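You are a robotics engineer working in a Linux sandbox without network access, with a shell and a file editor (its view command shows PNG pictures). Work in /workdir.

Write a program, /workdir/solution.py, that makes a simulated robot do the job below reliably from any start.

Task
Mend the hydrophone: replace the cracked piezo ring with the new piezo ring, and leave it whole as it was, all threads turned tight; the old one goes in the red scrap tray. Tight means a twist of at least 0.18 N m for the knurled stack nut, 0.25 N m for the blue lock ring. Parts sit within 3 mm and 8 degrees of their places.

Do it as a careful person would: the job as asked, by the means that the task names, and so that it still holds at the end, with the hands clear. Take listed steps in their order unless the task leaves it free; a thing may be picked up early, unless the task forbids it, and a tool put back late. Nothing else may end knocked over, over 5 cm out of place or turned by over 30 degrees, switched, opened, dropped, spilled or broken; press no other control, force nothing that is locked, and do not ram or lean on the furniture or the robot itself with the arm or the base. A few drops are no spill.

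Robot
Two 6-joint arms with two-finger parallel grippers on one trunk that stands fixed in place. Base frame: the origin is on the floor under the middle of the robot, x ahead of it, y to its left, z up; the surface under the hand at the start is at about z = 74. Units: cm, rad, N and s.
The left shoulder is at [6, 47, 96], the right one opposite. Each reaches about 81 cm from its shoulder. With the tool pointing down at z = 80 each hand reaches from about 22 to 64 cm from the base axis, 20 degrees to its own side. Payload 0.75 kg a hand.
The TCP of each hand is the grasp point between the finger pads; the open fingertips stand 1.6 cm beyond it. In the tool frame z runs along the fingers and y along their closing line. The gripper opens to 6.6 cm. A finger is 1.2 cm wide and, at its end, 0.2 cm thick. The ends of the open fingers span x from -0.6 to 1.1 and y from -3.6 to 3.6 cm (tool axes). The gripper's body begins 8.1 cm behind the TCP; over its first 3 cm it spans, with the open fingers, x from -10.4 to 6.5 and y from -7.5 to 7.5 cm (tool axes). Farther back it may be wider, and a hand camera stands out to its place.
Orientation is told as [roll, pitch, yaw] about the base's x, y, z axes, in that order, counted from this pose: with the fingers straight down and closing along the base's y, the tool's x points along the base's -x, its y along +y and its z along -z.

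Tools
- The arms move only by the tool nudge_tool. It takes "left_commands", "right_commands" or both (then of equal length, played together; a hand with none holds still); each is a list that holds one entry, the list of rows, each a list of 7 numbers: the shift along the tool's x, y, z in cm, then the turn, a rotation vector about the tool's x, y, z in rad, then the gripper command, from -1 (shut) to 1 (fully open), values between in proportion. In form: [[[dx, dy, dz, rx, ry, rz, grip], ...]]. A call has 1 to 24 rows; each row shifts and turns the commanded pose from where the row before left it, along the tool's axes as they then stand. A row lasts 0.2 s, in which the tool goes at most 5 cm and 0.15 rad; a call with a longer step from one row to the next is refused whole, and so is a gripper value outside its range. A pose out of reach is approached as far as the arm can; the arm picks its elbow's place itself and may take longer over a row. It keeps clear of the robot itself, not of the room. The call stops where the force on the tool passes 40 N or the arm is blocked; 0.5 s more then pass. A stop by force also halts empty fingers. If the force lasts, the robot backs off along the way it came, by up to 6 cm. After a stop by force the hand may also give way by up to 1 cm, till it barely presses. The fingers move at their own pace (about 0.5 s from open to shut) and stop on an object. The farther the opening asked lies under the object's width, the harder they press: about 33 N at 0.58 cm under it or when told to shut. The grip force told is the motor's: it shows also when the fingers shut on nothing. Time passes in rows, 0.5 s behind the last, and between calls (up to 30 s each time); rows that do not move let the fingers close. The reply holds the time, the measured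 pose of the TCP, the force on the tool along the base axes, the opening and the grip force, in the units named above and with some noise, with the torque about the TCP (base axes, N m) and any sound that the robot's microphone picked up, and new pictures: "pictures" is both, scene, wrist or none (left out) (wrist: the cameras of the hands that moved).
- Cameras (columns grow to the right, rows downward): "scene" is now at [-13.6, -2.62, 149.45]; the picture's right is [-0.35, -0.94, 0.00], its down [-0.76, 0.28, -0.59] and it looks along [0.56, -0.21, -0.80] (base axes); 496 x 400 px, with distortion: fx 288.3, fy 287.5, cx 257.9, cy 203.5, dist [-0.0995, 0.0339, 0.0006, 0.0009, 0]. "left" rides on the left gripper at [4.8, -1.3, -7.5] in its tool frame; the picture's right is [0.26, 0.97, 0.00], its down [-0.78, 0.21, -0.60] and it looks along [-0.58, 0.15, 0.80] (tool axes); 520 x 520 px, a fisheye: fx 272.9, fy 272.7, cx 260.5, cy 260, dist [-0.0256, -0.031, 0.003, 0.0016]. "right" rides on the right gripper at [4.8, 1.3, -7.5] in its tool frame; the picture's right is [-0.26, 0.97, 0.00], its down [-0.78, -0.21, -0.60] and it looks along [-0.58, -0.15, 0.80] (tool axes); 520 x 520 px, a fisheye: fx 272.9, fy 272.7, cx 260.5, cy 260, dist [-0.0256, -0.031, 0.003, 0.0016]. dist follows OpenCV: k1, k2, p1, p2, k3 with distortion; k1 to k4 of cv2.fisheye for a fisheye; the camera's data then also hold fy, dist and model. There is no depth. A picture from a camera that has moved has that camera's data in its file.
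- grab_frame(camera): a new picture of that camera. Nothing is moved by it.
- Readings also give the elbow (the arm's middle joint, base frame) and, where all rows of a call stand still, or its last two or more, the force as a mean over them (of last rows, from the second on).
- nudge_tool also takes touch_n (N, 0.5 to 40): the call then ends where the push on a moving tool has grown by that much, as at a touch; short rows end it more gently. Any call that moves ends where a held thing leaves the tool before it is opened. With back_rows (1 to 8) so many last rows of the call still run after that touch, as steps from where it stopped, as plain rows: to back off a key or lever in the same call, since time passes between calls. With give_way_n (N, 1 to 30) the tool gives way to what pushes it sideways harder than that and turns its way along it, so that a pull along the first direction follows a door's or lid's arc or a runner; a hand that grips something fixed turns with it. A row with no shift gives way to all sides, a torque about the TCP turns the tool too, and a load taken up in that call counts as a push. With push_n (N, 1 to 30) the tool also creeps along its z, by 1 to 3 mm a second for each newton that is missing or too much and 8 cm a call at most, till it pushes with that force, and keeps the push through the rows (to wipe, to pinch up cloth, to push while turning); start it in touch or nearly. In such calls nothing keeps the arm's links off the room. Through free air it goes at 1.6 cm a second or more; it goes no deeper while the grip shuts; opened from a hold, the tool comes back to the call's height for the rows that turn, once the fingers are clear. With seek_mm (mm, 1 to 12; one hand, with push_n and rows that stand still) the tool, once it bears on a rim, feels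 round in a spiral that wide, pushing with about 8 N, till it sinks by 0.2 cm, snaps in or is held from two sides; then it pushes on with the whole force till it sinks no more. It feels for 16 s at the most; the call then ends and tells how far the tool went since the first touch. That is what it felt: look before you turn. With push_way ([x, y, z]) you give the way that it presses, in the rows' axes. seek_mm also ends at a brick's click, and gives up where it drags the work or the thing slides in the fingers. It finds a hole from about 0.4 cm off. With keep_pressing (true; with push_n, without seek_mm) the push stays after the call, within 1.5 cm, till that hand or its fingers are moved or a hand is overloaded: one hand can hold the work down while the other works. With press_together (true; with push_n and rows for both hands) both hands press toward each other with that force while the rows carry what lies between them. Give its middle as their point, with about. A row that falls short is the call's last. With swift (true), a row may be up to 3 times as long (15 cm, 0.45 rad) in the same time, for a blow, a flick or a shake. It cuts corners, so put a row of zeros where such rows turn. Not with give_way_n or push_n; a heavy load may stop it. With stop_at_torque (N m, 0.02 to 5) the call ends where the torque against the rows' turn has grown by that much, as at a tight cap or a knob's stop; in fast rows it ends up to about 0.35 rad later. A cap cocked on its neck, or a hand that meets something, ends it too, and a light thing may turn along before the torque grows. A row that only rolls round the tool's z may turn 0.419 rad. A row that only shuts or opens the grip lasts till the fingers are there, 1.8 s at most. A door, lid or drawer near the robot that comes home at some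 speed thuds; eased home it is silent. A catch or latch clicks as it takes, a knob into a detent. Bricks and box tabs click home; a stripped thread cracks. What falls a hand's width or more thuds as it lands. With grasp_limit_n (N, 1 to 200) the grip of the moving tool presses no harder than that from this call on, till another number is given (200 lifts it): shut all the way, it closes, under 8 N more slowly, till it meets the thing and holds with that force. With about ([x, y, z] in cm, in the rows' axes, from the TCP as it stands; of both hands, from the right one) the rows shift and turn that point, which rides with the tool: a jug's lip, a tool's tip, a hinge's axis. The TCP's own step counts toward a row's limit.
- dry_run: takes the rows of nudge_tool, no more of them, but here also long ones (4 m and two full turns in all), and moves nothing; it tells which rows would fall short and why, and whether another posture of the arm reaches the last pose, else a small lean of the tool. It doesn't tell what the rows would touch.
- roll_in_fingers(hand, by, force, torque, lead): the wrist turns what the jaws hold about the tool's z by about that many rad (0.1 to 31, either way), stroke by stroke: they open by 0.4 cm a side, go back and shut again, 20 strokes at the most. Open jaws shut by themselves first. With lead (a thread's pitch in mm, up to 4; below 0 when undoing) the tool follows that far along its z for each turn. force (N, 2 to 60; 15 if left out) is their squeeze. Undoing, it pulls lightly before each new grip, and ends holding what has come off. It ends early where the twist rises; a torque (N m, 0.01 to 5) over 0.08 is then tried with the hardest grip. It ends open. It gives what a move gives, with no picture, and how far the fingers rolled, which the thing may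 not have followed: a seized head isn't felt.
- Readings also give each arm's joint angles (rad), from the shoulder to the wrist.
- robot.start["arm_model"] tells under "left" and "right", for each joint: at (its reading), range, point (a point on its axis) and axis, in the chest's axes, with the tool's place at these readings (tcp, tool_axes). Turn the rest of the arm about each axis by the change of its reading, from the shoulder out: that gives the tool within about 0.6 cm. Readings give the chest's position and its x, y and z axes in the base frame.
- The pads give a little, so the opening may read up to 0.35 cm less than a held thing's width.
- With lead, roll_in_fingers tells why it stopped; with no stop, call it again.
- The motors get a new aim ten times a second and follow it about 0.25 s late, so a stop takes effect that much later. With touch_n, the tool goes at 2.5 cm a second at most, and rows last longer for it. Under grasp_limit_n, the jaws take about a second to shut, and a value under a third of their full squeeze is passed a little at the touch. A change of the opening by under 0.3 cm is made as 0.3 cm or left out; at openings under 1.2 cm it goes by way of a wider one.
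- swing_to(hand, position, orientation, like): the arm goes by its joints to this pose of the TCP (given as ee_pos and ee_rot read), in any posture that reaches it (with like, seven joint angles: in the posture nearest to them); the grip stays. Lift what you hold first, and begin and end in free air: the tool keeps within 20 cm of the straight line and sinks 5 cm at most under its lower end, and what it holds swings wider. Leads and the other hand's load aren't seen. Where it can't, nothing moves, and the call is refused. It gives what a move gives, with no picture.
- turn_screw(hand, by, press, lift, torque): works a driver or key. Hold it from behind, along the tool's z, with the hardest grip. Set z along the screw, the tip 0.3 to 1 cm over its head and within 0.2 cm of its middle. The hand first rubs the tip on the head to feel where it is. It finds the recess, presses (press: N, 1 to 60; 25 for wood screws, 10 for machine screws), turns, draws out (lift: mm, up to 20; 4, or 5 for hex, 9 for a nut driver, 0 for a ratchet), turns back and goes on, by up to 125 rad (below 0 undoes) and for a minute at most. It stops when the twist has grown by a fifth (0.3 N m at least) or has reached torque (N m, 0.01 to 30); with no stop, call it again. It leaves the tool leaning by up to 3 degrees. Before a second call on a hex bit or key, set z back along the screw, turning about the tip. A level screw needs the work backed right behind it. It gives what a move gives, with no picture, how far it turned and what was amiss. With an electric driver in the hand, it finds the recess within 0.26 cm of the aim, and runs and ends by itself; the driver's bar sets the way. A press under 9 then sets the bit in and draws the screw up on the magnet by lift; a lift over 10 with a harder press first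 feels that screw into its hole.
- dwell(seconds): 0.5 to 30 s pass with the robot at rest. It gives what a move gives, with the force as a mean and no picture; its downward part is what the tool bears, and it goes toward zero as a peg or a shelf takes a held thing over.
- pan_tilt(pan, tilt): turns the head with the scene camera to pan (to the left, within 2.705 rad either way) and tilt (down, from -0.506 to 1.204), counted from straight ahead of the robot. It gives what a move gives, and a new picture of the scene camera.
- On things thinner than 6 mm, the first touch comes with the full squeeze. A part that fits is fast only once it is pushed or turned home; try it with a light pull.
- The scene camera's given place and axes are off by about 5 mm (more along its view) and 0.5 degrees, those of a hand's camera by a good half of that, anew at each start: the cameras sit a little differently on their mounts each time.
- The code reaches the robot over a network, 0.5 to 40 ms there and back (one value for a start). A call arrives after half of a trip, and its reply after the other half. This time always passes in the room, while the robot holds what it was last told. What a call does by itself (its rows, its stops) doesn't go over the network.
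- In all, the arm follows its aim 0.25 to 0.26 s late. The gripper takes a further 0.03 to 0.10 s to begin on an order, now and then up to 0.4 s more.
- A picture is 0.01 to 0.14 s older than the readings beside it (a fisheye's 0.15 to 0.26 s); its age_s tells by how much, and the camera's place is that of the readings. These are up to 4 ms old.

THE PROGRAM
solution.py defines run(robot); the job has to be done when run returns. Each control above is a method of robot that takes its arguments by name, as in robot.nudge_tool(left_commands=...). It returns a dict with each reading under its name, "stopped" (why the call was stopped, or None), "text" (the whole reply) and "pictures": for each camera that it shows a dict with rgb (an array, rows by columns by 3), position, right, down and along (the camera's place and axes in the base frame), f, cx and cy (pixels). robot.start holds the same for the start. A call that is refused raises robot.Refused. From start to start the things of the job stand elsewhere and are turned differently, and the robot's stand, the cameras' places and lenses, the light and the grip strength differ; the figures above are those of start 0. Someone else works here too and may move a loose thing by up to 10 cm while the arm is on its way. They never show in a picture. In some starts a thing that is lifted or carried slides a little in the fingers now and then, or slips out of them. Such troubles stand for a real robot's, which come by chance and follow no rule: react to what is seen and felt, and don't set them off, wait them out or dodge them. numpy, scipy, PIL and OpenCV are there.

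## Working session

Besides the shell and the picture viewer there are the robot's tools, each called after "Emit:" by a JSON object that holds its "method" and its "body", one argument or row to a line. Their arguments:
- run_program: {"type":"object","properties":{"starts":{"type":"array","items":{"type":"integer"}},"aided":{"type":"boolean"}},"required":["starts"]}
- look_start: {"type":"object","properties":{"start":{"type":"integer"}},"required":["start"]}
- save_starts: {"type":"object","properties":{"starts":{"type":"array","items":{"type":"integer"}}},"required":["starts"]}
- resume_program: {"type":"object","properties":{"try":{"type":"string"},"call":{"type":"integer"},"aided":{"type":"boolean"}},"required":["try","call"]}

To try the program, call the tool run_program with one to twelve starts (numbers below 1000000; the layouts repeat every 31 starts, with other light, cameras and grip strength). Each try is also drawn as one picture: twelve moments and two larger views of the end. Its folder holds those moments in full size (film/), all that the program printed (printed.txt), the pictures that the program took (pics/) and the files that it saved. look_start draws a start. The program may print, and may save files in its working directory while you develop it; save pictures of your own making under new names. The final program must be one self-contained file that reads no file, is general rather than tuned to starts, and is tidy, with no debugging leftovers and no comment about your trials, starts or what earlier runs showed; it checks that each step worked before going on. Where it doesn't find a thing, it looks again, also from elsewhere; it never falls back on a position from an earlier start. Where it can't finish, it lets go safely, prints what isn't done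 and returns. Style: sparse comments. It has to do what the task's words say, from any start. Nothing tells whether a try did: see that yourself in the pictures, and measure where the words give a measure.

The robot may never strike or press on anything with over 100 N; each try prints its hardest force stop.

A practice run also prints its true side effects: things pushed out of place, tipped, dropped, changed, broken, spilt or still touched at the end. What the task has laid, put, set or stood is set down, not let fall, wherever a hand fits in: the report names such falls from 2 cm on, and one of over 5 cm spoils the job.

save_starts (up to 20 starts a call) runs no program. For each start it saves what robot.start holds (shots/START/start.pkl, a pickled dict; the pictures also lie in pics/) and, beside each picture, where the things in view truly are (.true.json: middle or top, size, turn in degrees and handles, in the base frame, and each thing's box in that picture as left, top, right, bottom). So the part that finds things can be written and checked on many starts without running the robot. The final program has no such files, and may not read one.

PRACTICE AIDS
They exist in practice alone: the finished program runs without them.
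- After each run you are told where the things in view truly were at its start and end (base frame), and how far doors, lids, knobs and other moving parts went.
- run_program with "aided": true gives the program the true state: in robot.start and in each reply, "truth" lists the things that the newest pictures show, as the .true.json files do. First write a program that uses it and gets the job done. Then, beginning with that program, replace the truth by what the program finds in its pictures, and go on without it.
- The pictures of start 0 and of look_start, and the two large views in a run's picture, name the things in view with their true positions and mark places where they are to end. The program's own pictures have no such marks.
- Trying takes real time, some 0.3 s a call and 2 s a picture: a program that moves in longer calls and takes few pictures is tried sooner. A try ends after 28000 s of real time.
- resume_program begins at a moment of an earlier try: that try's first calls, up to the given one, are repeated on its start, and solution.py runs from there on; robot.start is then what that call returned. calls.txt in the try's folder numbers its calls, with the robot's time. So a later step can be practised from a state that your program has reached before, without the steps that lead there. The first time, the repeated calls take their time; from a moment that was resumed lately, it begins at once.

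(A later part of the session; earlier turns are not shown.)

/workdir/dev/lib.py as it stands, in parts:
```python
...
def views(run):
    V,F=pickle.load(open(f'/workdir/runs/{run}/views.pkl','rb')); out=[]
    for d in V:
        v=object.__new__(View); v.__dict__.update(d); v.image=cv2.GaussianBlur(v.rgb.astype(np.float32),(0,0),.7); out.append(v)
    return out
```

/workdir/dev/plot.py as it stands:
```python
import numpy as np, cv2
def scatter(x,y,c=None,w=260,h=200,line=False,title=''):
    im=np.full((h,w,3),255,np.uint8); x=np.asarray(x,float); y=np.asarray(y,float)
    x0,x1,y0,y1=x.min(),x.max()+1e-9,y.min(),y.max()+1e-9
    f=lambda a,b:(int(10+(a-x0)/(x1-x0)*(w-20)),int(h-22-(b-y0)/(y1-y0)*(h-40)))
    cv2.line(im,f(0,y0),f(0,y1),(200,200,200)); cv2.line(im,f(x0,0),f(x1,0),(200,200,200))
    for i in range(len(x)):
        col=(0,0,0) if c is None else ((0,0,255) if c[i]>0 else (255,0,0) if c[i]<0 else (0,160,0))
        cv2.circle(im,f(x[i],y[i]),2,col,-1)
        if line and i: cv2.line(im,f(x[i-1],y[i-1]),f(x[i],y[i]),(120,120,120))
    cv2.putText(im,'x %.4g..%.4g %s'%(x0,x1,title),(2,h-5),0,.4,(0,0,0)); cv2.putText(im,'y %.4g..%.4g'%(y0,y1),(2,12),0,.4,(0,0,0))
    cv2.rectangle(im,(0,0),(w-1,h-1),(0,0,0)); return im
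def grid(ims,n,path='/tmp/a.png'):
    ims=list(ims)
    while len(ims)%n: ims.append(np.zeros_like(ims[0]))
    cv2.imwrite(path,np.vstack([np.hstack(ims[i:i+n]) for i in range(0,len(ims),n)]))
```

Emit:
{"method": "run_program", "body": {
  "starts": [0,2,4,5,6,7,8,9,10,11,12,13],
  "aided": true
}}

```text
start 0: the program ran to its end; ended at 989 s after 515 calls; force stops 0; side effects: none; picture: runs/038_start0/film.png
truly, at the start (base frame, cm): hydrophone body middle [52.9, -15.7, 79.5], turned -88.0 degrees; piezo ring middle [43.4, -1.0, 74.7], turned -155.0 degrees; yellow guard cage middle [52.1, -15.7, 82.7], turned -88.0 degrees; black hydrophone cap middle [52.1, -15.7, 82.3], turned -88.0 degrees; blue lock ring middle [52.1, -15.7, 78.9], turned -88.0 degrees; red scrap tray top [53.3, 1.7, 74.4], turned 165.0 degrees; microphone foot middle [43.1, -37.9, 76.4], turned -105.0 degrees; microphone foot middle [36.1, -37.9, 76.4], turned -80.0 degrees; microphone foot middle [50.1, -37.9, 76.4], turned -65.0 degrees; pink piezo washer middle [43.1, -46.1, 74.4], turned -90.0 degrees; red scrap tray middle [53.3, 1.7, 75.2], turned 165.0 degrees; pink piezo washer middle [36.1, -46.1, 74.4], turned -90.0 degrees; pink piezo washer middle [50.1, -46.1, 74.4], turned -90.0 degrees; brass weight middle [43.1, -54.3, 74.5], turned -90.0 degrees; black weight middle [36.1, -54.3, 74.5], turned -90.0 degrees; purple weight middle [50.1, -54.3, 74.5], turned -90.0 degrees
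truly, at the end (base frame, cm): hydrophone body middle [52.3, -14.2, 79.5], turned -93.0 degrees; yellow guard cage middle [51.5, -14.1, 82.7], turned -64.0 degrees; black hydrophone cap middle [51.5, -14.1, 82.3], turned -64.0 degrees; blue lock ring middle [51.5, -14.1, 78.9], turned 31.0 degrees; cracked piezo ring middle [52.1, 1.7, 75.1], turned 71.0 degrees; red scrap tray top [53.3, 1.7, 74.4], turned 165.0 degrees; red scrap tray middle [53.3, 1.7, 75.2], turned 165.0 degrees; microphone foot middle [50.1, -37.9, 76.4], turned -65.0 degrees; white jack plug middle [34.4, 31.9, 74.7], turned 177.0 degrees; microphone foot middle [43.1, -37.9, 76.4], turned -105.0 degrees; yellow jack plug middle [38.1, 31.9, 74.7], turned 177.0 degrees; red jack plug middle [41.8, 31.9, 74.7], turned 177.0 degrees; microphone foot middle [36.1, -37.9, 76.4], turned -80.0 degrees; blue jack plug middle [45.5, 31.9, 74.7], turned 177.0 degrees; hydrophone leaflet middle [86.1, -1.7, 87.3], turned -93.0 degrees; green jack plug middle [49.2, 31.9, 74.7], turned 177.0 degrees
While letting go: the right hand cannot reach [ 53.6 -13.5  89. ].

start 2: the program ran to its end; ended at 965 s after 537 calls; force stops 0; side effects: hy nut is still touched; picture: runs/038_start2/film.png
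truly, at the start (base frame, cm): hydrophone body middle [46.1, -4.8, 79.5], turned -35.0 degrees; piezo ring middle [49.1, 5.3, 74.7], turned 9.0 degrees; yellow guard cage middle [45.7, -5.4, 82.7], turned -35.0 degrees; black hydrophone cap middle [45.7, -5.4, 82.3], turned -35.0 degrees; blue lock ring middle [45.7, -5.4, 78.9], turned -35.0 degrees; red scrap tray top [35.7, 7.8, 74.4], turned 93.0 degrees; microphone foot middle [38.1, -32.9, 76.4], turned -105.0 degrees; microphone foot middle [45.1, -32.9, 76.4], turned -65.0 degrees; microphone foot middle [31.1, -32.9, 76.4], turned -80.0 degrees; red scrap tray middle [35.7, 7.8, 75.2], turned 93.0 degrees; pink piezo washer middle [38.1, -41.1, 74.4], turned -90.0 degrees; pink piezo washer middle [45.1, -41.1, 74.4], turned -90.0 degrees; pink piezo washer middle [31.1, -41.1, 74.4], turned -90.0 degrees; brass weight middle [38.1, -49.3, 74.5], turned -90.0 degrees; purple weight middle [45.1, -49.3, 74.5], turned -90.0 degrees; hydrophone leaflet middle [67.2, -1.4, 87.3], turned -86.0 degrees
truly, at the end (base frame, cm): hydrophone body middle [45.7, 10.0, 79.5], turned 160.0 degrees; piezo ring middle [46.0, 10.7, 80.3], turned -10.0 degrees; brass electrode middle [45.9, 10.7, 81.4], turned 83.0 degrees; piezo ring middle [45.9, 10.6, 82.5], turned 155.0 degrees; green insulator middle [45.9, 10.6, 83.7], turned 146.0 degrees; yellow guard cage middle [49.8, 18.8, 77.9], turned -131.0 degrees; knurled stack nut middle [45.9, 10.5, 84.6], turned -99.0 degrees; black hydrophone cap middle [42.5, 18.6, 77.5], turned -108.0 degrees; blue lock ring middle [49.8, 18.9, 74.7], turned -25.0 degrees; cracked piezo ring middle [41.6, 24.6, 74.7], turned 179.0 degrees; red scrap tray top [35.7, 7.8, 74.4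], turned 93.0 degrees; red scrap tray middle [35.7, 7.8, 75.2], turned 93.0 degrees; hydrophone leaflet middle [67.2, -1.4, 87.3], turned -86.0 degrees; green jack plug middle [44.2, 36.9, 74.7], turned 177.0 degrees; blue jack plug middle [40.5, 36.9, 74.7], turned 177.0 degrees; red jack plug middle [36.8, 36.9, 74.7], turned 177.0 degrees
Trying again: the right hand lost its load at [30.3 -2.7 89.2].
Trying again: the left hand lost its load at [44.9  9.4 86.5].
Trying again: the left hand lost its load at [33.2 26.7 88.6].
Trying again: the left hand lost its load at [34.  18.3 88.8].
Trying again: the left hand was stopped at [45.2 10.3 84.5]: stopped in row 2 (right hand): the held thing left the tool; the commanded pose is now the measured one.
Trying again: the right hand lost its load at [42.8  7.2 76.7].
Trying again: the left hand was stopped at [45.2 10.1 84.6]: stopped in row 2 (right hand): the held thing left the tool; the commanded pose is now the measured one.
Trying again: the right hand lost its load at [42.9  6.5 75.8].
p, 1)}: {reply["stopped"]}')
<run_path>.Trouble: the left hand was stopped at [45.6 11.  84.4]: stopped in row 2 (right hand): the held thing left the tool; the commanded pose is now the measured one

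start 4: the program ran to its end; ended at 996 s after 525 calls; force stops 0; side effects: none; picture: runs/038_start4/film.png
truly, at the start (base frame, cm): hydrophone body middle [37.8, 8.5, 79.5], turned -102.0 degrees; piezo ring middle [50.9, 2.1, 74.7], turned -35.0 degrees; yellow guard cage middle [37.1, 8.7, 82.7], turned -102.0 degrees; black hydrophone cap middle [37.1, 8.7, 82.3], turned -102.0 degrees; blue lock ring middle [37.1, 8.7, 78.9], turned -102.0 degrees; red scrap tray top [42.4, -5.7, 74.4], turned -95.0 degrees; red scrap tray middle [42.4, -5.7, 75.2], turned -95.0 degrees; blue jack plug middle [40.5, 26.9, 74.7], turned 177.0 degrees; red jack plug middle [36.8, 26.9, 74.7], turned 177.0 degrees; green jack plug middle [44.2, 26.9, 74.7], turned 177.0 degrees; yellow jack plug middle [33.1, 26.9, 74.7], turned 177.0 degrees; white jack plug middle [29.4, 26.9, 74.7], turned 177.0 degrees; hydrophone leaflet middle [70.7, 2.3, 87.3], turned -99.0 degrees; microphone foot middle [31.1, -42.9, 76.4], turned -80.0 degrees; microphone foot middle [38.1, -42.9, 76.4], turned -105.0 degrees; microphone foot middle [45.1, -42.9, 76.4], turned -65.0 degrees
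truly, at the end (base frame, cm): hydrophone body middle [37.1, 8.9, 79.5], turned -99.0 degrees; yellow guard cage middle [36.3, 9.0, 82.7], turned -74.0 degrees; black hydrophone cap middle [36.3, 9.0, 82.3], turned -72.0 degrees; blue lock ring middle [36.3, 9.0, 78.9], turned 25.0 degrees; cracked piezo ring middle [42.3, -5.5, 75.1], turned -72.0 degrees; red scrap tray top [42.4, -5.7, 74.4], turned -95.0 degrees; microphone foot middle [31.1, -42.9, 76.4], turned -80.0 degrees; microphone foot middle [38.1, -42.9, 76.4], turned -105.0 degrees; pink piezo washer middle [31.1, -51.1, 74.4], turned -90.0 degrees; microphone foot middle [45.1, -42.9, 76.4], turned -65.0 degrees; pink piezo washer middle [38.1, -51.1, 74.4], turned -90.0 degrees; white jack plug middle [29.4, 26.9, 74.7], turned 177.0 degrees; yellow jack plug middle [33.1, 26.9, 74.7], turned 177.0 degrees; red jack plug middle [36.8, 26.9, 74.7], turned 177.0 degrees; pink piezo washer middle [45.1, -51.1, 74.4], turned -90.0 degrees; blue jack plug middle [40.5, 26.9, 74.7], turned 177.0 degrees

start 5: the program ran to its end; ended at 445 s after 257 calls; force stops 0; side effects: none; picture: runs/038_start5/film.png
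truly, at the start (base frame, cm): hydrophone body middle [45.3, -1.6, 79.5], turned -32.0 degrees; piezo ring middle [45.9, 21.1, 74.7], turned -37.0 degrees; yellow guard cage middle [44.9, -2.3, 82.7], turned -32.0 degrees; black hydrophone cap middle [44.9, -2.3, 82.3], turned -32.0 degrees; blue lock ring middle [44.9, -2.3, 78.9], turned -32.0 degrees; red scrap tray top [52.4, 9.2, 74.4], turned 6.0 degrees; microphone foot middle [36.1, -37.8, 76.4], turned -80.0 degrees; microphone foot middle [43.1, -37.8, 76.4], turned -105.0 degrees; microphone foot middle [50.1, -37.8, 76.4], turned -65.0 degrees; pink piezo washer middle [36.1, -46.0, 74.4], turned -90.0 degrees; pink piezo washer middle [43.1, -46.0, 74.4], turned -90.0 degrees; pink piezo washer middle [50.1, -46.0, 74.4], turned -90.0 degrees; red scrap tray middle [52.4, 9.2, 75.2], turned 6.0 degrees; white jack plug middle [34.4, 31.9, 74.7], turned 177.0 degrees; yellow jack plug middle [38.1, 31.9, 74.7], turned 177.0 degrees; red jack plug middle [41.8, 31.9, 74.7], turned 177.0 degrees
truly, at the end (base frame, cm): hydrophone body middle [39.8, -3.9, 79.5], turned -8.0 degrees; piezo ring middle [45.9, 21.1, 74.7], turned -37.0 degrees; yellow guard cage middle [39.7, -4.6, 82.7], turned -8.0 degrees; black hydrophone cap middle [39.7, -4.6, 82.3], turned -8.0 degrees; blue lock ring middle [39.7, -4.6, 78.9], turned -8.0 degrees; red scrap tray middle [52.4, 9.2, 75.2], turned 6.0 degrees; microphone foot middle [36.1, -37.8, 76.4], turned -80.0 degrees; pink piezo washer middle [36.1, -46.0, 74.4], turned -90.0 degrees; microphone foot middle [43.1, -37.8, 76.4], turned -105.0 degrees; pink piezo washer middle [43.1, -46.0, 74.4], turned -90.0 degrees; black weight middle [36.1, -54.2,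 74.5], turned -90.0 degrees; yellow jack plug middle [38.1, 31.9, 74.7], turned 177.0 degrees; red jack plug middle [41.8, 31.9, 74.7], turned 177.0 degrees; white jack plug middle [34.4, 31.9, 74.7], turned 177.0 degrees; blue jack plug middle [45.5, 31.9, 74.7], turned 177.0 degrees; green jack plug middle [49.2, 31.9, 74.7], turned 177.0 degrees
Trying again: the holding hand could not measure the hydrophone.
Trying again: the holding hand could not measure the hydrophone.
Trying again: the holding hand could not measure the hydrophone.
Trying again: the holding hand could not measure the hydrophone.
~~~^^
  File "solution.py", line 1255, in bring_to_station
    raise Trouble('the holding hand could not measure the hydrophone')
<run_path>.Trouble: the holding hand could not measure the hydrophone

start 6: the program ran to its end; ended at 1049 s after 589 calls; force stops 0; side effects: none; picture: runs/038_start6/film.png
truly, at the start (base frame, cm): hydrophone body middle [37.1, 17.1, 79.5], turned -28.0 degrees; piezo ring middle [54.7, -1.6, 74.7], turned 124.0 degrees; yellow guard cage middle [36.7, 16.4, 82.7], turned -28.0 degrees; black hydrophone cap middle [36.7, 16.4, 82.3], turned -28.0 degrees; blue lock ring middle [36.7, 16.4, 78.9], turned -28.0 degrees; red scrap tray top [50.6, 12.3, 74.4], turned 179.0 degrees; blue jack plug middle [40.5, 31.9, 74.7], turned 177.0 degrees; green jack plug middle [44.2, 31.9, 74.7], turned 177.0 degrees; red jack plug middle [36.8, 31.9, 74.7], turned 177.0 degrees; yellow jack plug middle [33.1, 31.9, 74.7], turned 177.0 degrees; white jack plug middle [29.4, 31.9, 74.7], turned 177.0 degrees; red scrap tray middle [50.6, 12.3, 75.2], turned 179.0 degrees; patch chart middle [76.4, 55.5, 87.3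], turned -90.0 degrees
truly, at the end (base frame, cm): hydrophone body middle [36.8, 16.9, 79.5], turned -22.0 degrees; yellow guard cage middle [36.6, 16.2, 82.7], turned 21.0 degrees; black hydrophone cap middle [36.6, 16.3, 82.3], turned 5.0 degrees; blue lock ring middle [36.6, 16.3, 78.9], turned 127.0 degrees; cracked piezo ring middle [50.3, 12.7, 75.1], turned -84.0 degrees; red scrap tray top [50.6, 12.3, 74.4], turned 178.0 degrees; microphone foot middle [31.1, -37.8, 76.4], turned -80.0 degrees; microphone foot middle [38.1, -37.8, 76.4], turned -105.0 degrees; pink piezo washer middle [31.1, -46.0, 74.4], turned -90.0 degrees; white jack plug middle [29.4, 31.9, 74.7], turned 177.0 degrees; yellow jack plug middle [33.1, 31.9, 74.7], turned 177.0 degrees; pink piezo washer middle [38.1, -46.0, 74.4], turned -90.0 degrees; red jack plug middle [36.8, 31.9, 74.7], turned 177.0 degrees; blue jack plug middle [40.5, 31.9, 74.7], turned 177.0 degrees; black weight middle [31.1, -54.2, 74.5], turned -90.0 degrees; microphone foot middle [45.1, -37.8, 76.4], turned -65.0 degrees
Trying again: the right hand lost its load at [39.9 -7.3 88.9].

start 7: the program ran to its end; ended at 1138 s after 594 calls; force stops 0; side effects: none; picture: runs/038_start7/film.png
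truly, at the start (base frame, cm): hydrophone body middle [38.5, 9.8, 79.5], turned -128.0 degrees; piezo ring middle [49.1, 7.4, 74.7], turned 36.0 degrees; yellow guard cage middle [37.9, 10.2, 82.7], turned -128.0 degrees; black hydrophone cap middle [37.9, 10.2, 82.3], turned -128.0 degrees; blue lock ring middle [37.9, 10.2, 78.9], turned -128.0 degrees; red scrap tray top [53.6, -8.2, 74.4], turned 178.0 degrees; yellow jack plug middle [38.1, 21.9, 74.7], turned 177.0 degrees; red jack plug middle [41.8, 21.9, 74.7], turned 177.0 degrees; white jack plug middle [34.4, 21.9, 74.7], turned 177.0 degrees; blue jack plug middle [45.5, 21.9, 74.7], turned 177.0 degrees; green jack plug middle [49.2, 21.9, 74.7], turned 177.0 degrees; red scrap tray middle [53.6, -8.2, 75.2], turned 178.0 degrees
truly, at the end (base frame, cm): hydrophone body middle [38.3, 9.4, 79.5], turned -130.0 degrees; yellow guard cage middle [37.7, 9.9, 82.7], turned -29.0 degrees; black hydrophone cap middle [37.7, 9.9, 82.3], turned -103.0 degrees; blue lock ring middle [37.7, 9.9, 78.9], turned 75.0 degrees; cracked piezo ring middle [54.1, -7.5, 75.1], turned 0.0 degrees; red scrap tray top [53.6, -8.2, 74.4], turned 178.0 degrees; microphone foot middle [36.1, -47.9, 76.4], turned -80.0 degrees; microphone foot middle [43.1, -47.9, 76.4], turned -105.0 degrees; pink piezo washer middle [36.1, -56.1, 74.4], turned -90.0 degrees; white jack plug middle [34.4, 21.9, 74.7], turned 177.0 degrees; yellow jack plug middle [38.1, 21.9, 74.7], turned 177.0 degrees; microphone foot middle [50.1, -47.9, 76.4], turned -65.0 degrees; pink piezo washer middle [43.1, -56.1, 74.4], turned -90.0 degrees; red jack plug middle [41.8, 21.9, 74.7], turned 177.0 degrees; blue jack plug middle [45.5, 21.9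, 74.7], turned 177.0 degrees; black weight middle [36.1, -64.3, 74.5], turned -90.0 degrees
Trying again: the right hand lost its load at [37.5 -4.6 95.2].
Trying again: the left hand cannot reach [36.  -6.  80.1].
Trying again: the left hand cannot reach [35.9 -6.  90.1].

start 8: the program ran to its end; ended at 506 s after 289 calls; force stops 0; side effects: none; picture: runs/038_start8/film.png
truly, at the start (base frame, cm): hydrophone body middle [49.8, -16.1, 79.5], turned -156.0 degrees; piezo ring middle [50.3, 0.0, 74.7], turned -105.0 degrees; yellow guard cage middle [49.5, -15.5, 82.7], turned -156.0 degrees; black hydrophone cap middle [49.5, -15.5, 82.3], turned -156.0 degrees; blue lock ring middle [49.5, -15.5, 78.9], turned -156.0 degrees; red scrap tray top [39.3, 7.4, 74.4], turned -57.0 degrees; red scrap tray middle [39.3, 7.4, 75.2], turned -57.0 degrees; white jack plug middle [29.4, 21.9, 74.7], turned 177.0 degrees; yellow jack plug middle [33.1, 21.9, 74.7], turned 177.0 degrees; microphone foot middle [31.1, -47.8, 76.4], turned -80.0 degrees; red jack plug middle [36.8, 21.9, 74.7], turned 177.0 degrees; microphone foot middle [38.1, -47.8, 76.4], turned -105.0 degrees; blue jack plug middle [40.5, 21.9, 74.7], turned 177.0 degrees; microphone foot middle [45.1, -47.8, 76.4], turned -65.0 degrees; green jack plug middle [44.2, 21.9, 74.7], turned 177.0 degrees; pink piezo washer middle [31.1, -56.0, 74.4], turned -90.0 degrees
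truly, at the end (base frame, cm): hydrophone body middle [41.3, -9.6, 79.5], turned 58.0 degrees; piezo ring middle [50.3, 0.0, 74.7], turned -105.0 degrees; yellow guard cage middle [42.0, -10.0, 82.7], turned 58.0 degrees; black hydrophone cap middle [42.0, -10.0, 82.3], turned 58.0 degrees; blue lock ring middle [42.0, -10.0, 78.9], turned 59.0 degrees; red scrap tray top [39.3, 7.4, 74.4], turned -57.0 degrees; red scrap tray middle [39.3, 7.4, 75.2], turned -57.0 degrees; microphone foot middle [31.1, -47.8, 76.4], turned -80.0 degrees; microphone foot middle [38.1, -47.8, 76.4], turned -105.0 degrees; red jack plug middle [36.8, 21.9, 74.7], turned 177.0 degrees; blue jack plug middle [40.5, 21.9, 74.7], turned 177.0 degrees; yellow jack plug middle [33.1, 21.9, 74.7], turned 177.0 degrees; green jack plug middle [44.2, 21.9, 74.7], turned 177.0 degrees; white jack plug middle [29.4, 21.9, 74.7], turned 177.0 degrees; microphone foot middle [45.1, -47.8, 76.4], turned -65.0 degrees; pink piezo washer middle [31.1, -56.0, 74.4], turned -90.0 degrees
Trying again: the holding hand could not measure the hydrophone.
Trying again: the holding hand could not measure the hydrophone.
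Trying again: the holding hand could not measure the hydrophone.
Trying again: the holding hand could not measure the hydrophone.
~~~^^
  File "solution.py", line 1255, in bring_to_station
    raise Trouble('the holding hand could not measure the hydrophone')
<run_path>.Trouble: the holding hand could not measure the hydrophone

start 9: the program ran to its end; ended at 975 s after 527 calls; force stops 0; side effects: none; picture: runs/038_start9/film.png
truly, at the start (base frame, cm): hydrophone body middle [45.7, -13.3, 79.5], turned -51.0 degrees; piezo ring middle [54.4, -10.1, 74.7], turned -134.0 degrees; yellow guard cage middle [45.1, -13.8, 82.7], turned -51.0 degrees; black hydrophone cap middle [45.1, -13.8, 82.3], turned -51.0 degrees; blue lock ring middle [45.1, -13.8, 78.9], turned -51.0 degrees; red scrap tray top [43.1, 13.1, 74.4], turned 119.0 degrees; red scrap tray middle [43.1, 13.1, 75.2], turned 119.0 degrees; yellow jack plug middle [33.1, 26.9, 74.7], turned 177.0 degrees; red jack plug middle [36.8, 26.9, 74.7], turned 177.0 degrees; white jack plug middle [29.4, 26.9, 74.7], turned 177.0 degrees; blue jack plug middle [40.5, 26.9, 74.7], turned 177.0 degrees; green jack plug middle [44.2, 26.9, 74.7], turned 177.0 degrees; microphone foot middle [31.1, -42.8, 76.4], turned -80.0 degrees; microphone foot middle [38.1, -42.8, 76.4], turned -105.0 degrees; hydrophone leaflet middle [70.3, -0.5, 87.3], turned -94.0 degrees; microphone foot middle [45.1, -42.8, 76.4], turned -65.0 degrees
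truly, at the end (base frame, cm): hydrophone body middle [45.0, -12.0, 79.5], turned -53.0 degrees; yellow guard cage middle [44.4, -12.5, 82.7], turned -23.0 degrees; black hydrophone cap middle [44.4, -12.4, 82.3], turned -24.0 degrees; blue lock ring middle [44.4, -12.4, 78.9], turned 69.0 degrees; cracked piezo ring middle [43.0, 13.1, 75.1], turned 32.0 degrees; red scrap tray top [43.1, 13.1, 74.4], turned 119.0 degrees; microphone foot middle [31.1, -42.8, 76.4], turned -80.0 degrees; microphone foot middle [38.1, -42.8, 76.4], turned -105.0 degrees; pink piezo washer middle [31.1, -51.0, 74.4], turned -90.0 degrees; white jack plug middle [29.4, 26.9, 74.7], turned 177.0 degrees; yellow jack plug middle [33.1, 26.9, 74.7], turned 177.0 degrees; microphone foot middle [45.1, -42.8, 76.4], turned -65.0 degrees; pink piezo washer middle [38.1, -51.0, 74.4], turned -90.0 degrees; red jack plug middle [36.8, 26.9, 74.7], turned 177.0 degrees; blue jack plug middle [40.5, 26.9, 74.7], turned 177.0 degrees; green jack plug middle [44.2, 26.9, 74.7], turned 177.0 degrees

start 10: the program ran to its end; ended at 922 s after 490 calls; force stops 0; side effects: none; picture: runs/038_start10/film.png
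truly, at the start (base frame, cm): hydrophone body middle [47.0, -14.2, 79.5], turned -44.0 degrees; piezo ring middle [36.4, 11.8, 74.7], turned -16.0 degrees; yellow guard cage middle [46.5, -14.8, 82.7], turned -44.0 degrees; black hydrophone cap middle [46.5, -14.8, 82.3], turned -44.0 degrees; blue lock ring middle [46.5, -14.8, 78.9], turned -44.0 degrees; red scrap tray top [46.4, 0.0, 74.4], turned 96.0 degrees; red scrap tray middle [46.4, 0.0, 75.2], turned 96.0 degrees; yellow jack plug middle [33.1, 31.9, 74.7], turned 177.0 degrees; red jack plug middle [36.8, 31.9, 74.7], turned 177.0 degrees; white jack plug middle [29.4, 31.9, 74.7], turned 177.0 degrees; blue jack plug middle [40.5, 31.9, 74.7], turned 177.0 degrees; green jack plug middle [44.2, 31.9, 74.7], turned 177.0 degrees; microphone foot middle [31.1, -37.9, 76.4], turned -80.0 degrees; microphone foot middle [38.1, -37.9, 76.4], turned -105.0 degrees; microphone foot middle [45.1, -37.9, 76.4], turned -65.0 degrees; pink piezo washer middle [31.1, -46.1, 74.4], turned -90.0 degrees
truly, at the end (base frame, cm): hydrophone body middle [46.2, -13.6, 79.5], turned -41.0 degrees; yellow guard cage middle [45.7, -14.2, 82.7], turned -14.0 degrees; black hydrophone cap middle [45.7, -14.2, 82.3], turned -23.0 degrees; blue lock ring middle [45.7, -14.2, 78.9], turned 82.0 degrees; cracked piezo ring middle [45.7, -0.8, 75.1], turned -64.0 degrees; red scrap tray top [46.5, 0.0, 74.4], turned 96.0 degrees; microphone foot middle [31.1, -37.9, 76.4], turned -80.0 degrees; microphone foot middle [38.1, -37.9, 76.4], turned -105.0 degrees; pink piezo washer middle [31.1, -46.1, 74.4], turned -90.0 degrees; white jack plug middle [29.4, 31.9, 74.7], turned 177.0 degrees; yellow jack plug middle [33.1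, 31.9, 74.7], turned 177.0 degrees; pink piezo washer middle [38.1, -46.1, 74.4], turned -90.0 degrees; red jack plug middle [36.8, 31.9, 74.7], turned 177.0 degrees; blue jack plug middle [40.5, 31.9, 74.7], turned 177.0 degrees; microphone foot middle [45.1, -37.9, 76.4], turned -65.0 degrees; black weight middle [31.1, -54.3, 74.5], turned -90.0 degrees

start 11: the program ran to its end; ended at 1000 s after 483 calls; force stops 0; side effects: none; picture: runs/038_start11/film.png
truly, at the start (base frame, cm): hydrophone body middle [40.6, 1.1, 79.5], turned -79.0 degrees; piezo ring middle [31.9, 13.9, 74.7], turned -65.0 degrees; yellow guard cage middle [39.9, 1.0, 82.7], turned -79.0 degrees; black hydrophone cap middle [39.9, 1.0, 82.3], turned -79.0 degrees; blue lock ring middle [39.9, 1.0, 78.9], turned -79.0 degrees; red scrap tray top [61.8, 7.5, 74.4], turned -8.0 degrees; microphone foot middle [31.1, -32.8, 76.4], turned -80.0 degrees; microphone foot middle [38.1, -32.8, 76.4], turned -105.0 degrees; microphone foot middle [45.1, -32.8, 76.4], turned -65.0 degrees; pink piezo washer middle [31.1, -41.0, 74.4], turned -90.0 degrees; pink piezo washer middle [38.1, -41.0, 74.4], turned -90.0 degrees; yellow jack plug middle [33.1, 36.9, 74.7], turned 177.0 degrees; white jack plug middle [29.4, 36.9, 74.7], turned 177.0 degrees; red jack plug middle [36.8, 36.9, 74.7], turned 177.0 degrees; pink piezo washer middle [45.1, -41.0, 74.4], turned -90.0 degrees; blue jack plug middle [40.5, 36.9, 74.7], turned 177.0 degrees
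truly, at the end (base frame, cm): hydrophone body middle [34.5, 0.6, 79.5], turned -179.0 degrees; yellow guard cage middle [34.4, 1.4, 82.7], turned 140.0 degrees; black hydrophone cap middle [34.4, 1.4, 82.3], turned 165.0 degrees; blue lock ring middle [34.4, 1.4, 78.9], turned -127.0 degrees; cracked piezo ring middle [34.7, 23.5, 74.7], turned -123.0 degrees; red scrap tray top [61.8, 7.5, 74.4], turned -8.0 degrees; red scrap tray middle [61.8, 7.5, 75.2], turned -8.0 degrees; hydrophone leaflet middle [80.9, 3.4, 87.3], turned -89.0 degrees; pink piezo washer middle [31.1, -41.0, 74.4], turned -90.0 degrees; microphone foot middle [31.1, -32.8, 76.4], turned -80.0 degrees; pink piezo washer middle [38.1, -41.0, 74.4], turned -90.0 degrees; microphone foot middle [38.1, -32.8, 76.4], turned -105.0 degrees; black weight middle [31.1, -49.2, 74.5], turned -90.0 degrees; brass weight middle [38.1, -49.2, 74.5], turned -90.0 degrees; pink piezo washer middle [45.1, -41.0, 74.4], turned -90.0 degrees; microphone foot middle [45.1, -32.8, 76.4], turned -65.0 degrees
Trying again: the lower piezo ring cannot be handed over.
Trying again: the lower piezo ring cannot be handed over.
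Trying again: the lower piezo ring cannot be handed over.
Trying again: the lower piezo ring cannot be handed over.

    goal = self.relay(part, spot)
  File "solution.py", line 1389, in relay
    raise Trouble(f'the {part.name} cannot be handed over')
<run_path>.Trouble: the lower piezo ring cannot be handed over

start 12: the program ran to its end; ended at 956 s after 485 calls; force stops 0; side effects: none; picture: runs/038_start12/film.png
truly, at the start (base frame, cm): hydrophone body middle [38.0, -7.8, 79.5], turned -67.0 degrees; piezo ring middle [60.7, -6.3, 74.7], turned 60.0 degrees; yellow guard cage middle [37.3, -8.1, 82.7], turned -67.0 degrees; black hydrophone cap middle [37.3, -8.1, 82.3], turned -67.0 degrees; blue lock ring middle [37.3, -8.1, 78.9], turned -67.0 degrees; red scrap tray top [50.3, -0.6, 74.4], turned 96.0 degrees; yellow jack plug middle [33.1, 21.9, 74.7], turned 177.0 degrees; red jack plug middle [36.8, 21.9, 74.7], turned 177.0 degrees; white jack plug middle [29.4, 21.9, 74.7], turned 177.0 degrees; blue jack plug middle [40.5, 21.9, 74.7], turned 177.0 degrees; red scrap tray middle [50.3, -0.6, 75.2], turned 96.0 degrees; green jack plug middle [44.2, 21.9, 74.7], turned 177.0 degrees; microphone foot middle [31.1, -47.8, 76.4], turned -80.0 degrees; microphone foot middle [38.1, -47.8, 76.4], turned -105.0 degrees; microphone foot middle [45.1, -47.8, 76.4], turned -65.0 degrees; pink piezo washer middle [31.1, -56.0, 74.4], turned -90.0 degrees
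truly, at the end (base frame, cm): hydrophone body middle [37.7, -9.1, 79.5], turned -65.0 degrees; yellow guard cage middle [36.9, -9.5, 82.7], turned -38.0 degrees; black hydrophone cap middle [37.0, -9.4, 82.3], turned -36.0 degrees; blue lock ring middle [37.0, -9.4, 78.9], turned 57.0 degrees; cracked piezo ring middle [50.6, -0.8, 75.1], turned -23.0 degrees; red scrap tray top [50.3, -0.5, 74.4], turned 96.0 degrees; microphone foot middle [31.1, -47.8, 76.4], turned -80.0 degrees; microphone foot middle [38.1, -47.8, 76.4], turned -105.0 degrees; microphone foot middle [45.1, -47.8, 76.4], turned -65.0 degrees; pink piezo washer middle [31.1, -56.0, 74.4], turned -90.0 degrees; white jack plug middle [29.4, 21.9, 74.7], turned 177.0 degrees; yellow jack plug middle [33.1, 21.9, 74.7], turned 177.0 degrees; pink piezo washer middle [38.1, -56.0, 74.4], turned -90.0 degrees; red jack plug middle [36.8, 21.9, 74.7], turned 177.0 degrees; blue jack plug middle [40.5, 21.9, 74.7], turned 177.0 degrees; pink piezo washer middle [45.1, -56.0, 74.4], turned -90.0 degrees

start 13: the program ran to its end; ended at 927 s after 480 calls; force stops 0; side effects: none; picture: runs/038_start13/film.png
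truly, at the start (base frame, cm): hydrophone body middle [45.4, -16.8, 79.5], turned -6.0 degrees; piezo ring middle [40.4, 6.3, 74.7], turned 157.0 degrees; yellow guard cage middle [45.3, -17.5, 82.7], turned -6.0 degrees; black hydrophone cap middle [45.3, -17.5, 82.3], turned -6.0 degrees; blue lock ring middle [45.3, -17.5, 78.9], turned -6.0 degrees; red scrap tray top [55.7, -5.1, 74.4], turned 173.0 degrees; yellow jack plug middle [33.1, 16.9, 74.7], turned 177.0 degrees; red jack plug middle [36.8, 16.9, 74.7], turned 177.0 degrees; white jack plug middle [29.4, 16.9, 74.7], turned 177.0 degrees; blue jack plug middle [40.5, 16.9, 74.7], turned 177.0 degrees; green jack plug middle [44.2, 16.9, 74.7], turned 177.0 degrees; red scrap tray middle [55.7, -5.1, 75.2], turned 173.0 degrees; microphone foot middle [38.1, -52.9, 76.4], turned -105.0 degrees; microphone foot middle [45.1, -52.9, 76.4], turned -65.0 degrees; microphone foot middle [31.1, -52.9, 76.4], turned -80.0 degrees; pink piezo washer middle [38.1, -61.1, 74.4], turned -90.0 degrees
truly, at the end (base frame, cm): hydrophone body middle [45.0, -16.2, 79.5], turned -4.0 degrees; piezo ring middle [45.0, -17.0, 80.2], turned -137.0 degrees; brass electrode middle [44.9, -17.0, 81.3], turned -6.0 degrees; piezo ring middle [44.9, -17.0, 82.4], turned 13.0 degrees; green insulator middle [44.9, -17.0, 83.6], turned -7.0 degrees; yellow guard cage middle [44.9, -17.0, 82.7], turned 23.0 degrees; knurled stack nut middle [44.9, -17.0, 84.5], turned 86.0 degrees; black hydrophone cap middle [44.9, -17.0, 82.3], turned 31.0 degrees; blue lock ring middle [44.9, -17.0, 78.9], turned 99.0 degrees; cracked piezo ring middle [56.1, -4.4, 75.1], turned 22.0 degrees; red scrap tray top [55.7, -5.1, 74.4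], turned 173.0 degrees; microphone foot middle [31.1, -52.9, 76.4], turned -80.0 degrees; microphone foot middle [38.1, -52.9, 76.4], turned -105.0 degrees; microphone foot middle [45.1, -52.9, 76.4], turned -65.0 degrees; pink piezo washer middle [31.1, -61.1, 74.4], turned -90.0 degrees; pink piezo washer middle [38.1, -61.1, 74.4], turned -90.0 degrees
```

```bash
cd /workdir && for d in runs/038_*; do echo "## $d $(grep -c . $d/dbg.txt) $(grep '^real' $d/dbg.txt) $(grep 'cracked [lu]' $d/dbg.txt | cut -c1-70 | head -1)"; grep -h "PRINT\|!!\|TWIST\|FAILED" $d/dbg.txt | grep -v "torque grew\|pop$\|snap$\|measure the\|handed" | cut -c1-130 | head -14; done
```

```text
## runs/038_start0 474 real 3471 s    cracked lower piezo ring cracked [35.7, -8.1, 80.2] y-10 t0
   TWIST stack nut True u -0.03 idle 0.10
   TWIST yellow cage True u -0.00 idle 0.13
PRINT While letting go: the right hand cannot reach [ 53.6 -13.5  89. ].
## runs/038_start10 444 real 3375 s    cracked lower piezo ring cracked [37.0, -10.1, 80.2] y-6 t0
   TWIST stack nut True u -0.05 idle 0.08
   TWIST yellow cage True u 0.00 idle 0.12
## runs/038_start11 449 real 3558 s    cracked lower piezo ring cracked [34.4, 1.1, 80.2] y-175 t0
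   TWIST stack nut True u -0.08 idle 0.12
   TWIST yellow cage True u -0.02 idle 0.12
PRINT 
## runs/038_start12 440 real 3587 s    cracked lower piezo ring cracked [36.7, -9.5, 80.2] y-7 t0
   TWIST stack nut True u -0.07 idle 0.10
   TWIST yellow cage True u 0.01 idle 0.14
## runs/038_start13 438 real 3356 s    cracked lower piezo ring cracked [41.8, -13.0, 80.2] y-4 t0
   TWIST stack nut True u -0.06 idle 0.11
   TWIST yellow cage True u -0.04 idle 0.14
## runs/038_start2 530 real 3002 s    cracked lower piezo ring cracked [45.3, 9.1, 80.2] y-178 t0
   !! #79 stopped in row 7 (right hand): the held thing left the tool thud
PRINT Trying again: the right hand lost its load at [30.3 -2.7 89.2].
   !! #295 stopped in row 5 (left hand): the held thing left the tool None
PRINT Trying again: the left hand lost its load at [44.9  9.4 86.5].
   !! #347 stopped in row 5 (left hand): the held thing left the tool None
PRINT Trying again: the left hand lost its load at [33.2 26.7 88.6].
   !! #384 stopped in row 9 (left hand): the held thing left the tool thud
PRINT Trying again: the left hand lost its load at [34.  18.3 88.8].
   !! #486 stopped in row 2 (right hand): the held thing left the tool None
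PRINT Trying again: the left hand was stopped at [45.2 10.3 84.5]: stopped in row 2 (right hand): the held thing left the tool; th
PRINT Trying again: the right hand lost its load at [42.8  7.2 76.7].
   !! #506 stopped in row 2 (right hand): the held thing left the tool None
PRINT Trying again: the left hand was stopped at [45.2 10.1 84.6]: stopped in row 2 (right hand): the held thing left the tool; th
PRINT Trying again: the right hand lost its load at [42.9  6.5 75.8].
## runs/038_start4 467 real 3695 s    cracked lower piezo ring cracked [32.4, -2.3, 80.2] y-7 t0
   TWIST stack nut True u -0.07 idle 0.09
   TWIST yellow cage True u 0.01 idle 0.11
## runs/038_start5 255 real 867 s 
PRINT ~~~^^
## runs/038_start6 507 real 3626 s    cracked lower piezo ring cracked [36.1, -2.2, 80.2] y-5 t0
   !! #204 stopped in row 11 (right hand): the held thing left the tool thud
PRINT Trying again: the right hand lost its load at [39.9 -7.3 88.9].
   TWIST stack nut True u -0.01 idle 0.11
   TWIST yellow cage True u 0.03 idle 0.14
## runs/038_start7 507 real 3904 s    cracked lower piezo ring cracked [37.0, -5.2, 80.2] y-7 t0
   TWIST stack nut True u -0.01 idle 0.08
   !! #421 stopped in row 11 (right hand): the held thing left the tool thud
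PRINT Trying again: the right hand lost its load at [37.5 -4.6 95.2].
   TWIST yellow cage True u -0.01 idle 0.12
PRINT Trying again: the left hand cannot reach [36.  -6.  80.1].
PRINT Trying again: the left hand cannot reach [35.9 -6.  90.1].
## runs/038_start8 301 real 1018 s 
PRINT ~~~^^
## runs/038_start9 463 real 3462 s    cracked lower piezo ring cracked [33.0, -14.9, 80.2] y-11 t0
   TWIST stack nut True u -0.04 idle 0.08
   TWIST yellow cage True u 0.00 idle 0.12
```

```bash
cd /workdir && for s in 5 8; do echo "## $s"; grep -n "" runs/038_start$s/dbg.txt | grep -v "settle\|shift" | sed -n 1,400p | awk '/plan/{c++} c==1' | cut -c1-170 | tail -n +1 | grep -v "^[0-9]*:     fit" | head -24;  done; grep -n "" runs/038_start5/dbg.txt | awk '/PRINT/{exit} {print}' | tail -14 | cut -c1-170; grep -n "" runs/038_start8/dbg.txt | awk '/PRINT/{exit} {print}' | tail -14 | cut -c1-170; cat dev/fits.py
```

```text
## 5
21:   plan right [39.5 -4.  74. ] -93 2.0 via [42.01 -2.88 74.  ] spots [ 48.5  -12.25] [ 48.5 -23.5] [ 43.5  -27.25] [ 41. -16.] [ 41.   -22.25] [ 36.  -13.5] [ 37.25 -2
26:   grip #28 r [44.55 -1.79 78.55] yaw 51 F [-3.0, -1.8, 0.5] T [0.14, 0.09, 0.02] w 5.54
34:   joints right [39.98 -4.32 74.  ] [1.5 0.2 0.6 3.3 1.5] [ 0.   -0.16  0.16  1.35 -0.05  2.29]
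41:   joints right [39.93 -4.26 74.  ] [1.  1.2 0.1 0.8 2.5 1.3] [ 0.   -0.17  0.2   1.48 -0.12  2.4 ]
42:   gland 64 body [40.7, -4.1, 79.5] y-32 t0
47:   grip #50 r [39.83 -4.34 78.55] yaw 40 F [-6.1, -7.7, 1.1] T [0.07, -0.03, 0.01] w 5.59
50:   gland 88 body [40.6, -4.2, 79.5] y-9 t0
51:   mount 0.54 [ 4.46 -1.19 -8.5 ]
57:PRINT Trying again: the holding hand could not measure the hydrophone.
58:   tray Tray(middle=array([53.35,  9.16, 74.  ]), angle=np.float32(0.10487692)) 
59:   strays [46.75 20.75 74.  ] [58.25 14.75 74.  ]
65:   joints right [40.02 -4.53 74.  ] [0.3 1.  0.5 0.3 1. ] [ 0.   -0.16  0.18  1.43  0.02  2.31]
71:   joints right [40.02 -4.53 74.  ] [0.3 1.  0.5 0.3 1. ] [ 0.   -0.16  0.18  1.43  0.02  2.31]
72:   tray Tray(middle=array([52.29, 10.27, 74.  ]), angle=np.float32(0.10673571)) tray [52.4, 9.2, 75.2] y6 t0
73:   strays [46.25 20.25 74.  ] [68.25 22.75 74.  ] [56.75  4.   74.  ]
## 8
20:   plan right [42.5 -7.  74. ] -104 1.0 via [ 45.99 -11.11  74.  ] spots [ 49.75 -14.75] [ 49.75 -23.5 ] [ 48.5  -29.75] [ 43.5  -19.75] [ 43.5 -26. ] [ 43.5 -31. ] [ 
25:   grip #23 r [ 49.48 -15.28  78.33] yaw 42 F [-2.7, -1.3, -0.4] T [0.05, -0.25, -0.03] w 5.57
33:   joints right [43.1  -7.88 74.  ] [1.4 0.5 0.5 1.  1.4 9.7] [ 0.03 -0.18 -0.17  0.83 -0.26  1.57]
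40:   joints right [43.12 -7.88 74.  ] [1.4 0.6 0.6 1.1 1.3 1.2] [-0.   -0.21 -0.11  0.86 -0.34  1.6 ]
41:   gland 298 body [43.3, -8.9, 79.5] y-157 t0
46:   grip #48 r [42.97 -8.07 78.47] yaw -22 F [-2.3, -1.1, -0.8] T [0.0, -0.06, -0.03] w 5.6
49:   gland 68 body [43.4, -8.1, 79.5] y-20 t0
54:   grip #60 r [43.29 -8.52 78.47] yaw 42 F [-1.8, -1.6, -1.0] T [0.17, -0.08, 0.01] w 5.57
57:   gland 76 body [43.2, -8.3, 79.5] y-11 t0
62:   grip #72 r [43.12 -8.92 78.58] yaw 47 F [-4.1, -4.2, 0.1] T [0.05, -0.22, -0.01] w 5.53
65:   gland 76 body [43.3, -7.3, 79.5] y-12 t0
66:   mount 0.98 [ 4.24 -1.51 -9.11]
71:   joints left [40.99 -9.44 74.  ] [0.2 0.4 0.3 0.4] [-0.   -0.43  0.24  4.81  1.53 -0.41]
76:   joints left [40.99 -9.46 74.  ] [0.2 0.4 0.3 0.4] [-0.   -0.44  0.24  4.82  1.52 -0.42]
77:PRINT Trying again: the holding hand could not measure the hydrophone.
78:   tray Tray(middle=array([39.76,  8.42, 74.  ]), angle=np.float32(-0.98279417)) 
79:   strays [51.  1. 74.]
85:   joints right [43.24 -7.85 74.  ] [0.3 1.6 0.4 0.7 0.7] [-0.   -0.22 -0.11  0.83 -0.21  1.64]
91:   joints right [43.24 -7.82 74.  ] [0.4 1.  0.4 0.6 0.5] [-0.   -0.2  -0.14  0.85 -0.21  1.59]
92:   tray Tray(middle=array([37.72,  6.09, 74.  ]), angle=np.float32(-1.0121973)) tray [39.3, 7.4, 75.2] y-57 t0
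93:   strays [48.5  -1.75 74.  ] [ 34.5 -23.   74. ]
43:     fit #46 h12.6 [39.92 -4.07 74.04] tilt [-0.1 -1. ] s 0.62
44:     settle #47 True [-0.02 -0.08 -0.14] bias [-0.06  0.2   0.05]
45:     shift #48 to [39.9  -4.3  80.14] off [0.11 0.14 0.02] F [0.7, 1.5, 2.9] None y-32 t0
46:     settle #49 True [-0.06 -0.06 -0.08] bias [-0.04  0.22  0.08]
47:   grip #50 r [39.83 -4.34 78.55] yaw 40 F [-6.1, -7.7, 1.1] T [0.07, -0.03, 0.01] w 5.59
48:     shift #54 to [40.   -4.54 89.  ] off [ 0.17  0.02 -0.11] F [-0.2, -0.5, -4.1] None  y-9 t0
49:     fit #56 h12.6 [40.   -4.34 74.03] tilt [ 0.1 -0.5] s 0.61
50:   gland 88 body [40.6, -4.2, 79.5] y-9 t0
51:   mount 0.54 [ 4.46 -1.19 -8.5 ]
52:     fit #59 h12.6 [33.29 20.06 74.  ] tilt [0. 0.] s 0.00
53:     fit #61 h12.6 [ 31.16 -27.29  74.  ] tilt [0. 0.] s 0.00
54:     fit #63 h12.6 [41.02 -5.12 72.26] tilt [-2.5 -0.8] s 0.64
55:     fit #65 h12.6 [ 31.85 -24.32  74.  ] tilt [0. 0.] s 0.00
56:     fit #67 h12.6 [ 33.  -26.9  74. ] tilt [0. 0.] s 0.00
63:     shift #76 to [43.23 -7.83 89.  ] off [ 0.06  0.06 -0.16] F [-0.1, -0.5, -3.5] None y-12 t0
64:     fit #78 h12.6 [43.4  -7.6  74.03] tilt [-0.8 -0.5] s 0.61
65:   gland 76 body [43.3, -7.3, 79.5] y-12 t0
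66:   mount 0.98 [ 4.24 -1.51 -9.11]
67:     fit #81 h12.6 [44.06 -7.48 72.22] tilt [-4.  -3.1] s 0.62
68:     fit #83 h12.6 [43.14 -7.8  72.61] tilt [-3.9 -3.2] s 0.70
69:     fit #85 h12.6 [42.32 -7.25 71.42] tilt [-2.3 -3.4] s 0.61
70:     fit #87 h12.6 [43.09 -7.62 72.08] tilt [-3.8 -3.5] s 0.70
71:   joints left [40.99 -9.44 74.  ] [0.2 0.4 0.3 0.4] [-0.   -0.43  0.24  4.81  1.53 -0.41]
72:     fit #81 h12.6 [41.06 -9.44 73.97] tilt [-0.3 -0.1] s 0.61
73:     fit #83 h12.6 [41.06 -9.42 73.96] tilt [-0.2 -0.3] s 0.69
74:     fit #85 h12.6 [40.91 -9.54 73.94] tilt [0.3 0.3] s 0.60
75:     fit #87 h12.6 [41.05 -9.43 74.  ] tilt [-0.4 -0.1] s 0.70
76:   joints left [40.99 -9.46 74.  ] [0.2 0.4 0.3 0.4] [-0.   -0.44  0.24  4.82  1.52 -0.42]
from lib import *
def loadv(run):
    V,F=pickle.load(open(f'/workdir/runs/{run}/views.pkl','rb'))
    def mk(d):
        v=object.__new__(View); v.__dict__.update(d); v.image=cv2.GaussianBlur(v.rgb.astype(np.float32),(0,0),.7); return v
    return [mk(v) for v in V],[(mk(v),Shape(*s),Fit(*f),n) for v,s,f,n in F]
if __name__=='__main__':
    V,F=loadv(sys.argv[1]); sel=eval(sys.argv[2]) if len(sys.argv)>2 else range(len(F)); size=int(sys.argv[4]) if len(sys.argv)>4 else 260
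    F=[F[i]+(i,) for i in sel if i<len(F)]
    grid([cv2.rotate(draw(v,s,f,size,'%d #%d'%(i,n)),cv2.ROTATE_180) if 0 else draw(v,s,f,size,'%d #%d'%(i,n)) for v,s,f,n,i in F],int(sys.argv[3]) if len(sys.argv)>3 else 6)
```

```bash
cd /workdir/dev && cat > k4.py <<'E'
from lib import *
V=views(sys.argv[1]); ns=eval(sys.argv[2]); size=int(sys.argv[4]) if len(sys.argv)>4 else 320
ims=[]
for v in V:
    if v.n in ns:
        im=cv2.resize(v.rgb[...,::-1],(size,size),interpolation=cv2.INTER_AREA).copy(); cv2.putText(im,'#%d %s'%(v.n,v.side),(2,14),0,.5,(0,255,255)); ims.append(im)
grid(ims,int(sys.argv[3]))
E
python k4.py 038_start5 "range(54,68)" 3 400; grep -h mount ../runs/038_*/dbg.txt | tr '\n' ' '
```

```text
   mount 1.00 [ 4.64  1.35 -8.86]    mount 0.69 [ 4.59 -1.21 -9.23]    !! #341 stopped in row 20 (right hand): the torque grew by the amount asked None    !! #454 stopped in row 3 (right hand): the torque grew by the amount asked None    mount 1.00 [ 4.79  1.37 -9.55]    mount 0.81 [ 4.17 -1.16 -8.99]    !! #335 stopped in row 5 (right hand): the torque grew by the amount asked None    !! #437 stopped in row 3 (right hand): the torque grew by the amount asked None    mount 1.00 [ 4.63 -1.15 -9.18]    mount 0.65 [ 4.73  0.87 -9.44]    !! #330 stopped in row 6 (left hand): the torque grew by the amount asked None    !! #441 stopped in row 3 (left hand): the torque grew by the amount asked None    mount 1.00 [ 4.77  1.48 -9.53]    mount 0.88 [ 4.65 -1.43 -9.31]    !! #335 stopped in row 6 (right hand): the torque grew by the amount asked None    !! #439 stopped in row 3 (right hand): the torque grew by the amount asked None    mount 1.00 [ 4.27  1.44 -9.08]    mount 1.00 [ 4.82 -1.3  -9.17]    !! #326 stopped in row 5 (right hand): the torque grew by the amount asked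 None    !! #432 stopped in row 5 (right hand): the torque grew by the amount asked None    mount 1.00 [ 4.62  1.54 -9.08]    mount 1.00 [ 4.9  -1.45 -9.37]    !! #480 stopped in row 6 (left hand): the torque grew by the amount asked None    !! #505 stopped in row 3 (left hand): the torque grew by the amount asked None    !! #525 stopped in row 2 (left hand): the torque grew by the amount asked None    mount 1.00 [ 4.92 -0.97 -9.7 ]    mount 1.00 [ 4.19  1.54 -8.51]    !! #359 stopped in row 5 (right hand): the torque grew by the amount asked None    !! #468 stopped in row 3 (right hand): the torque grew by the amount asked None    mount 1.00 [ 4.16  1.01 -9.12]    mount 0.54 [ 4.46 -1.19 -8.5 ]    mount 0.54 [ 4.48 -1.18 -8.48]    mount 0.54 [ 4.49 -1.18 -8.47]    mount 0.54 [ 4.49 -1.18 -8.46]    mount 0.52 [ 4.48 -1.33 -8.31]    mount 1.00 [ 4.66 -1.12 -8.79]    mount 1.00 [ 4.06  1.35 -8.97]    !! #392 stopped in row 19 (right hand): the torque grew by the amount asked None    !! #515 stopped in row 3 (right hand): the torque grew by the amount asked None    mount 1.00 [ 3.98 -1.03 -8.46]    mount 1.00 [ 4.74  1.68 -9.34]    !! #374 stopped in row 20 (right hand): the torque grew by the amount asked None    !! #513 stopped in row 3 (right hand): the torque grew by the amount asked None    mount 1.00 [ 4.34  1.3  -9.34]    mount 0.98 [ 4.24 -1.51 -9.11]    mount 1.00 [ 4.03  1.18 -8.73]    mount 0.83 [ 4.65 -1.26 -9.45]    !! #338 stopped in row 20 (right hand): the torque grew by the amount asked None    !! #455 stopped in row 3 (right hand): the torque grew by the amount asked None 
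```

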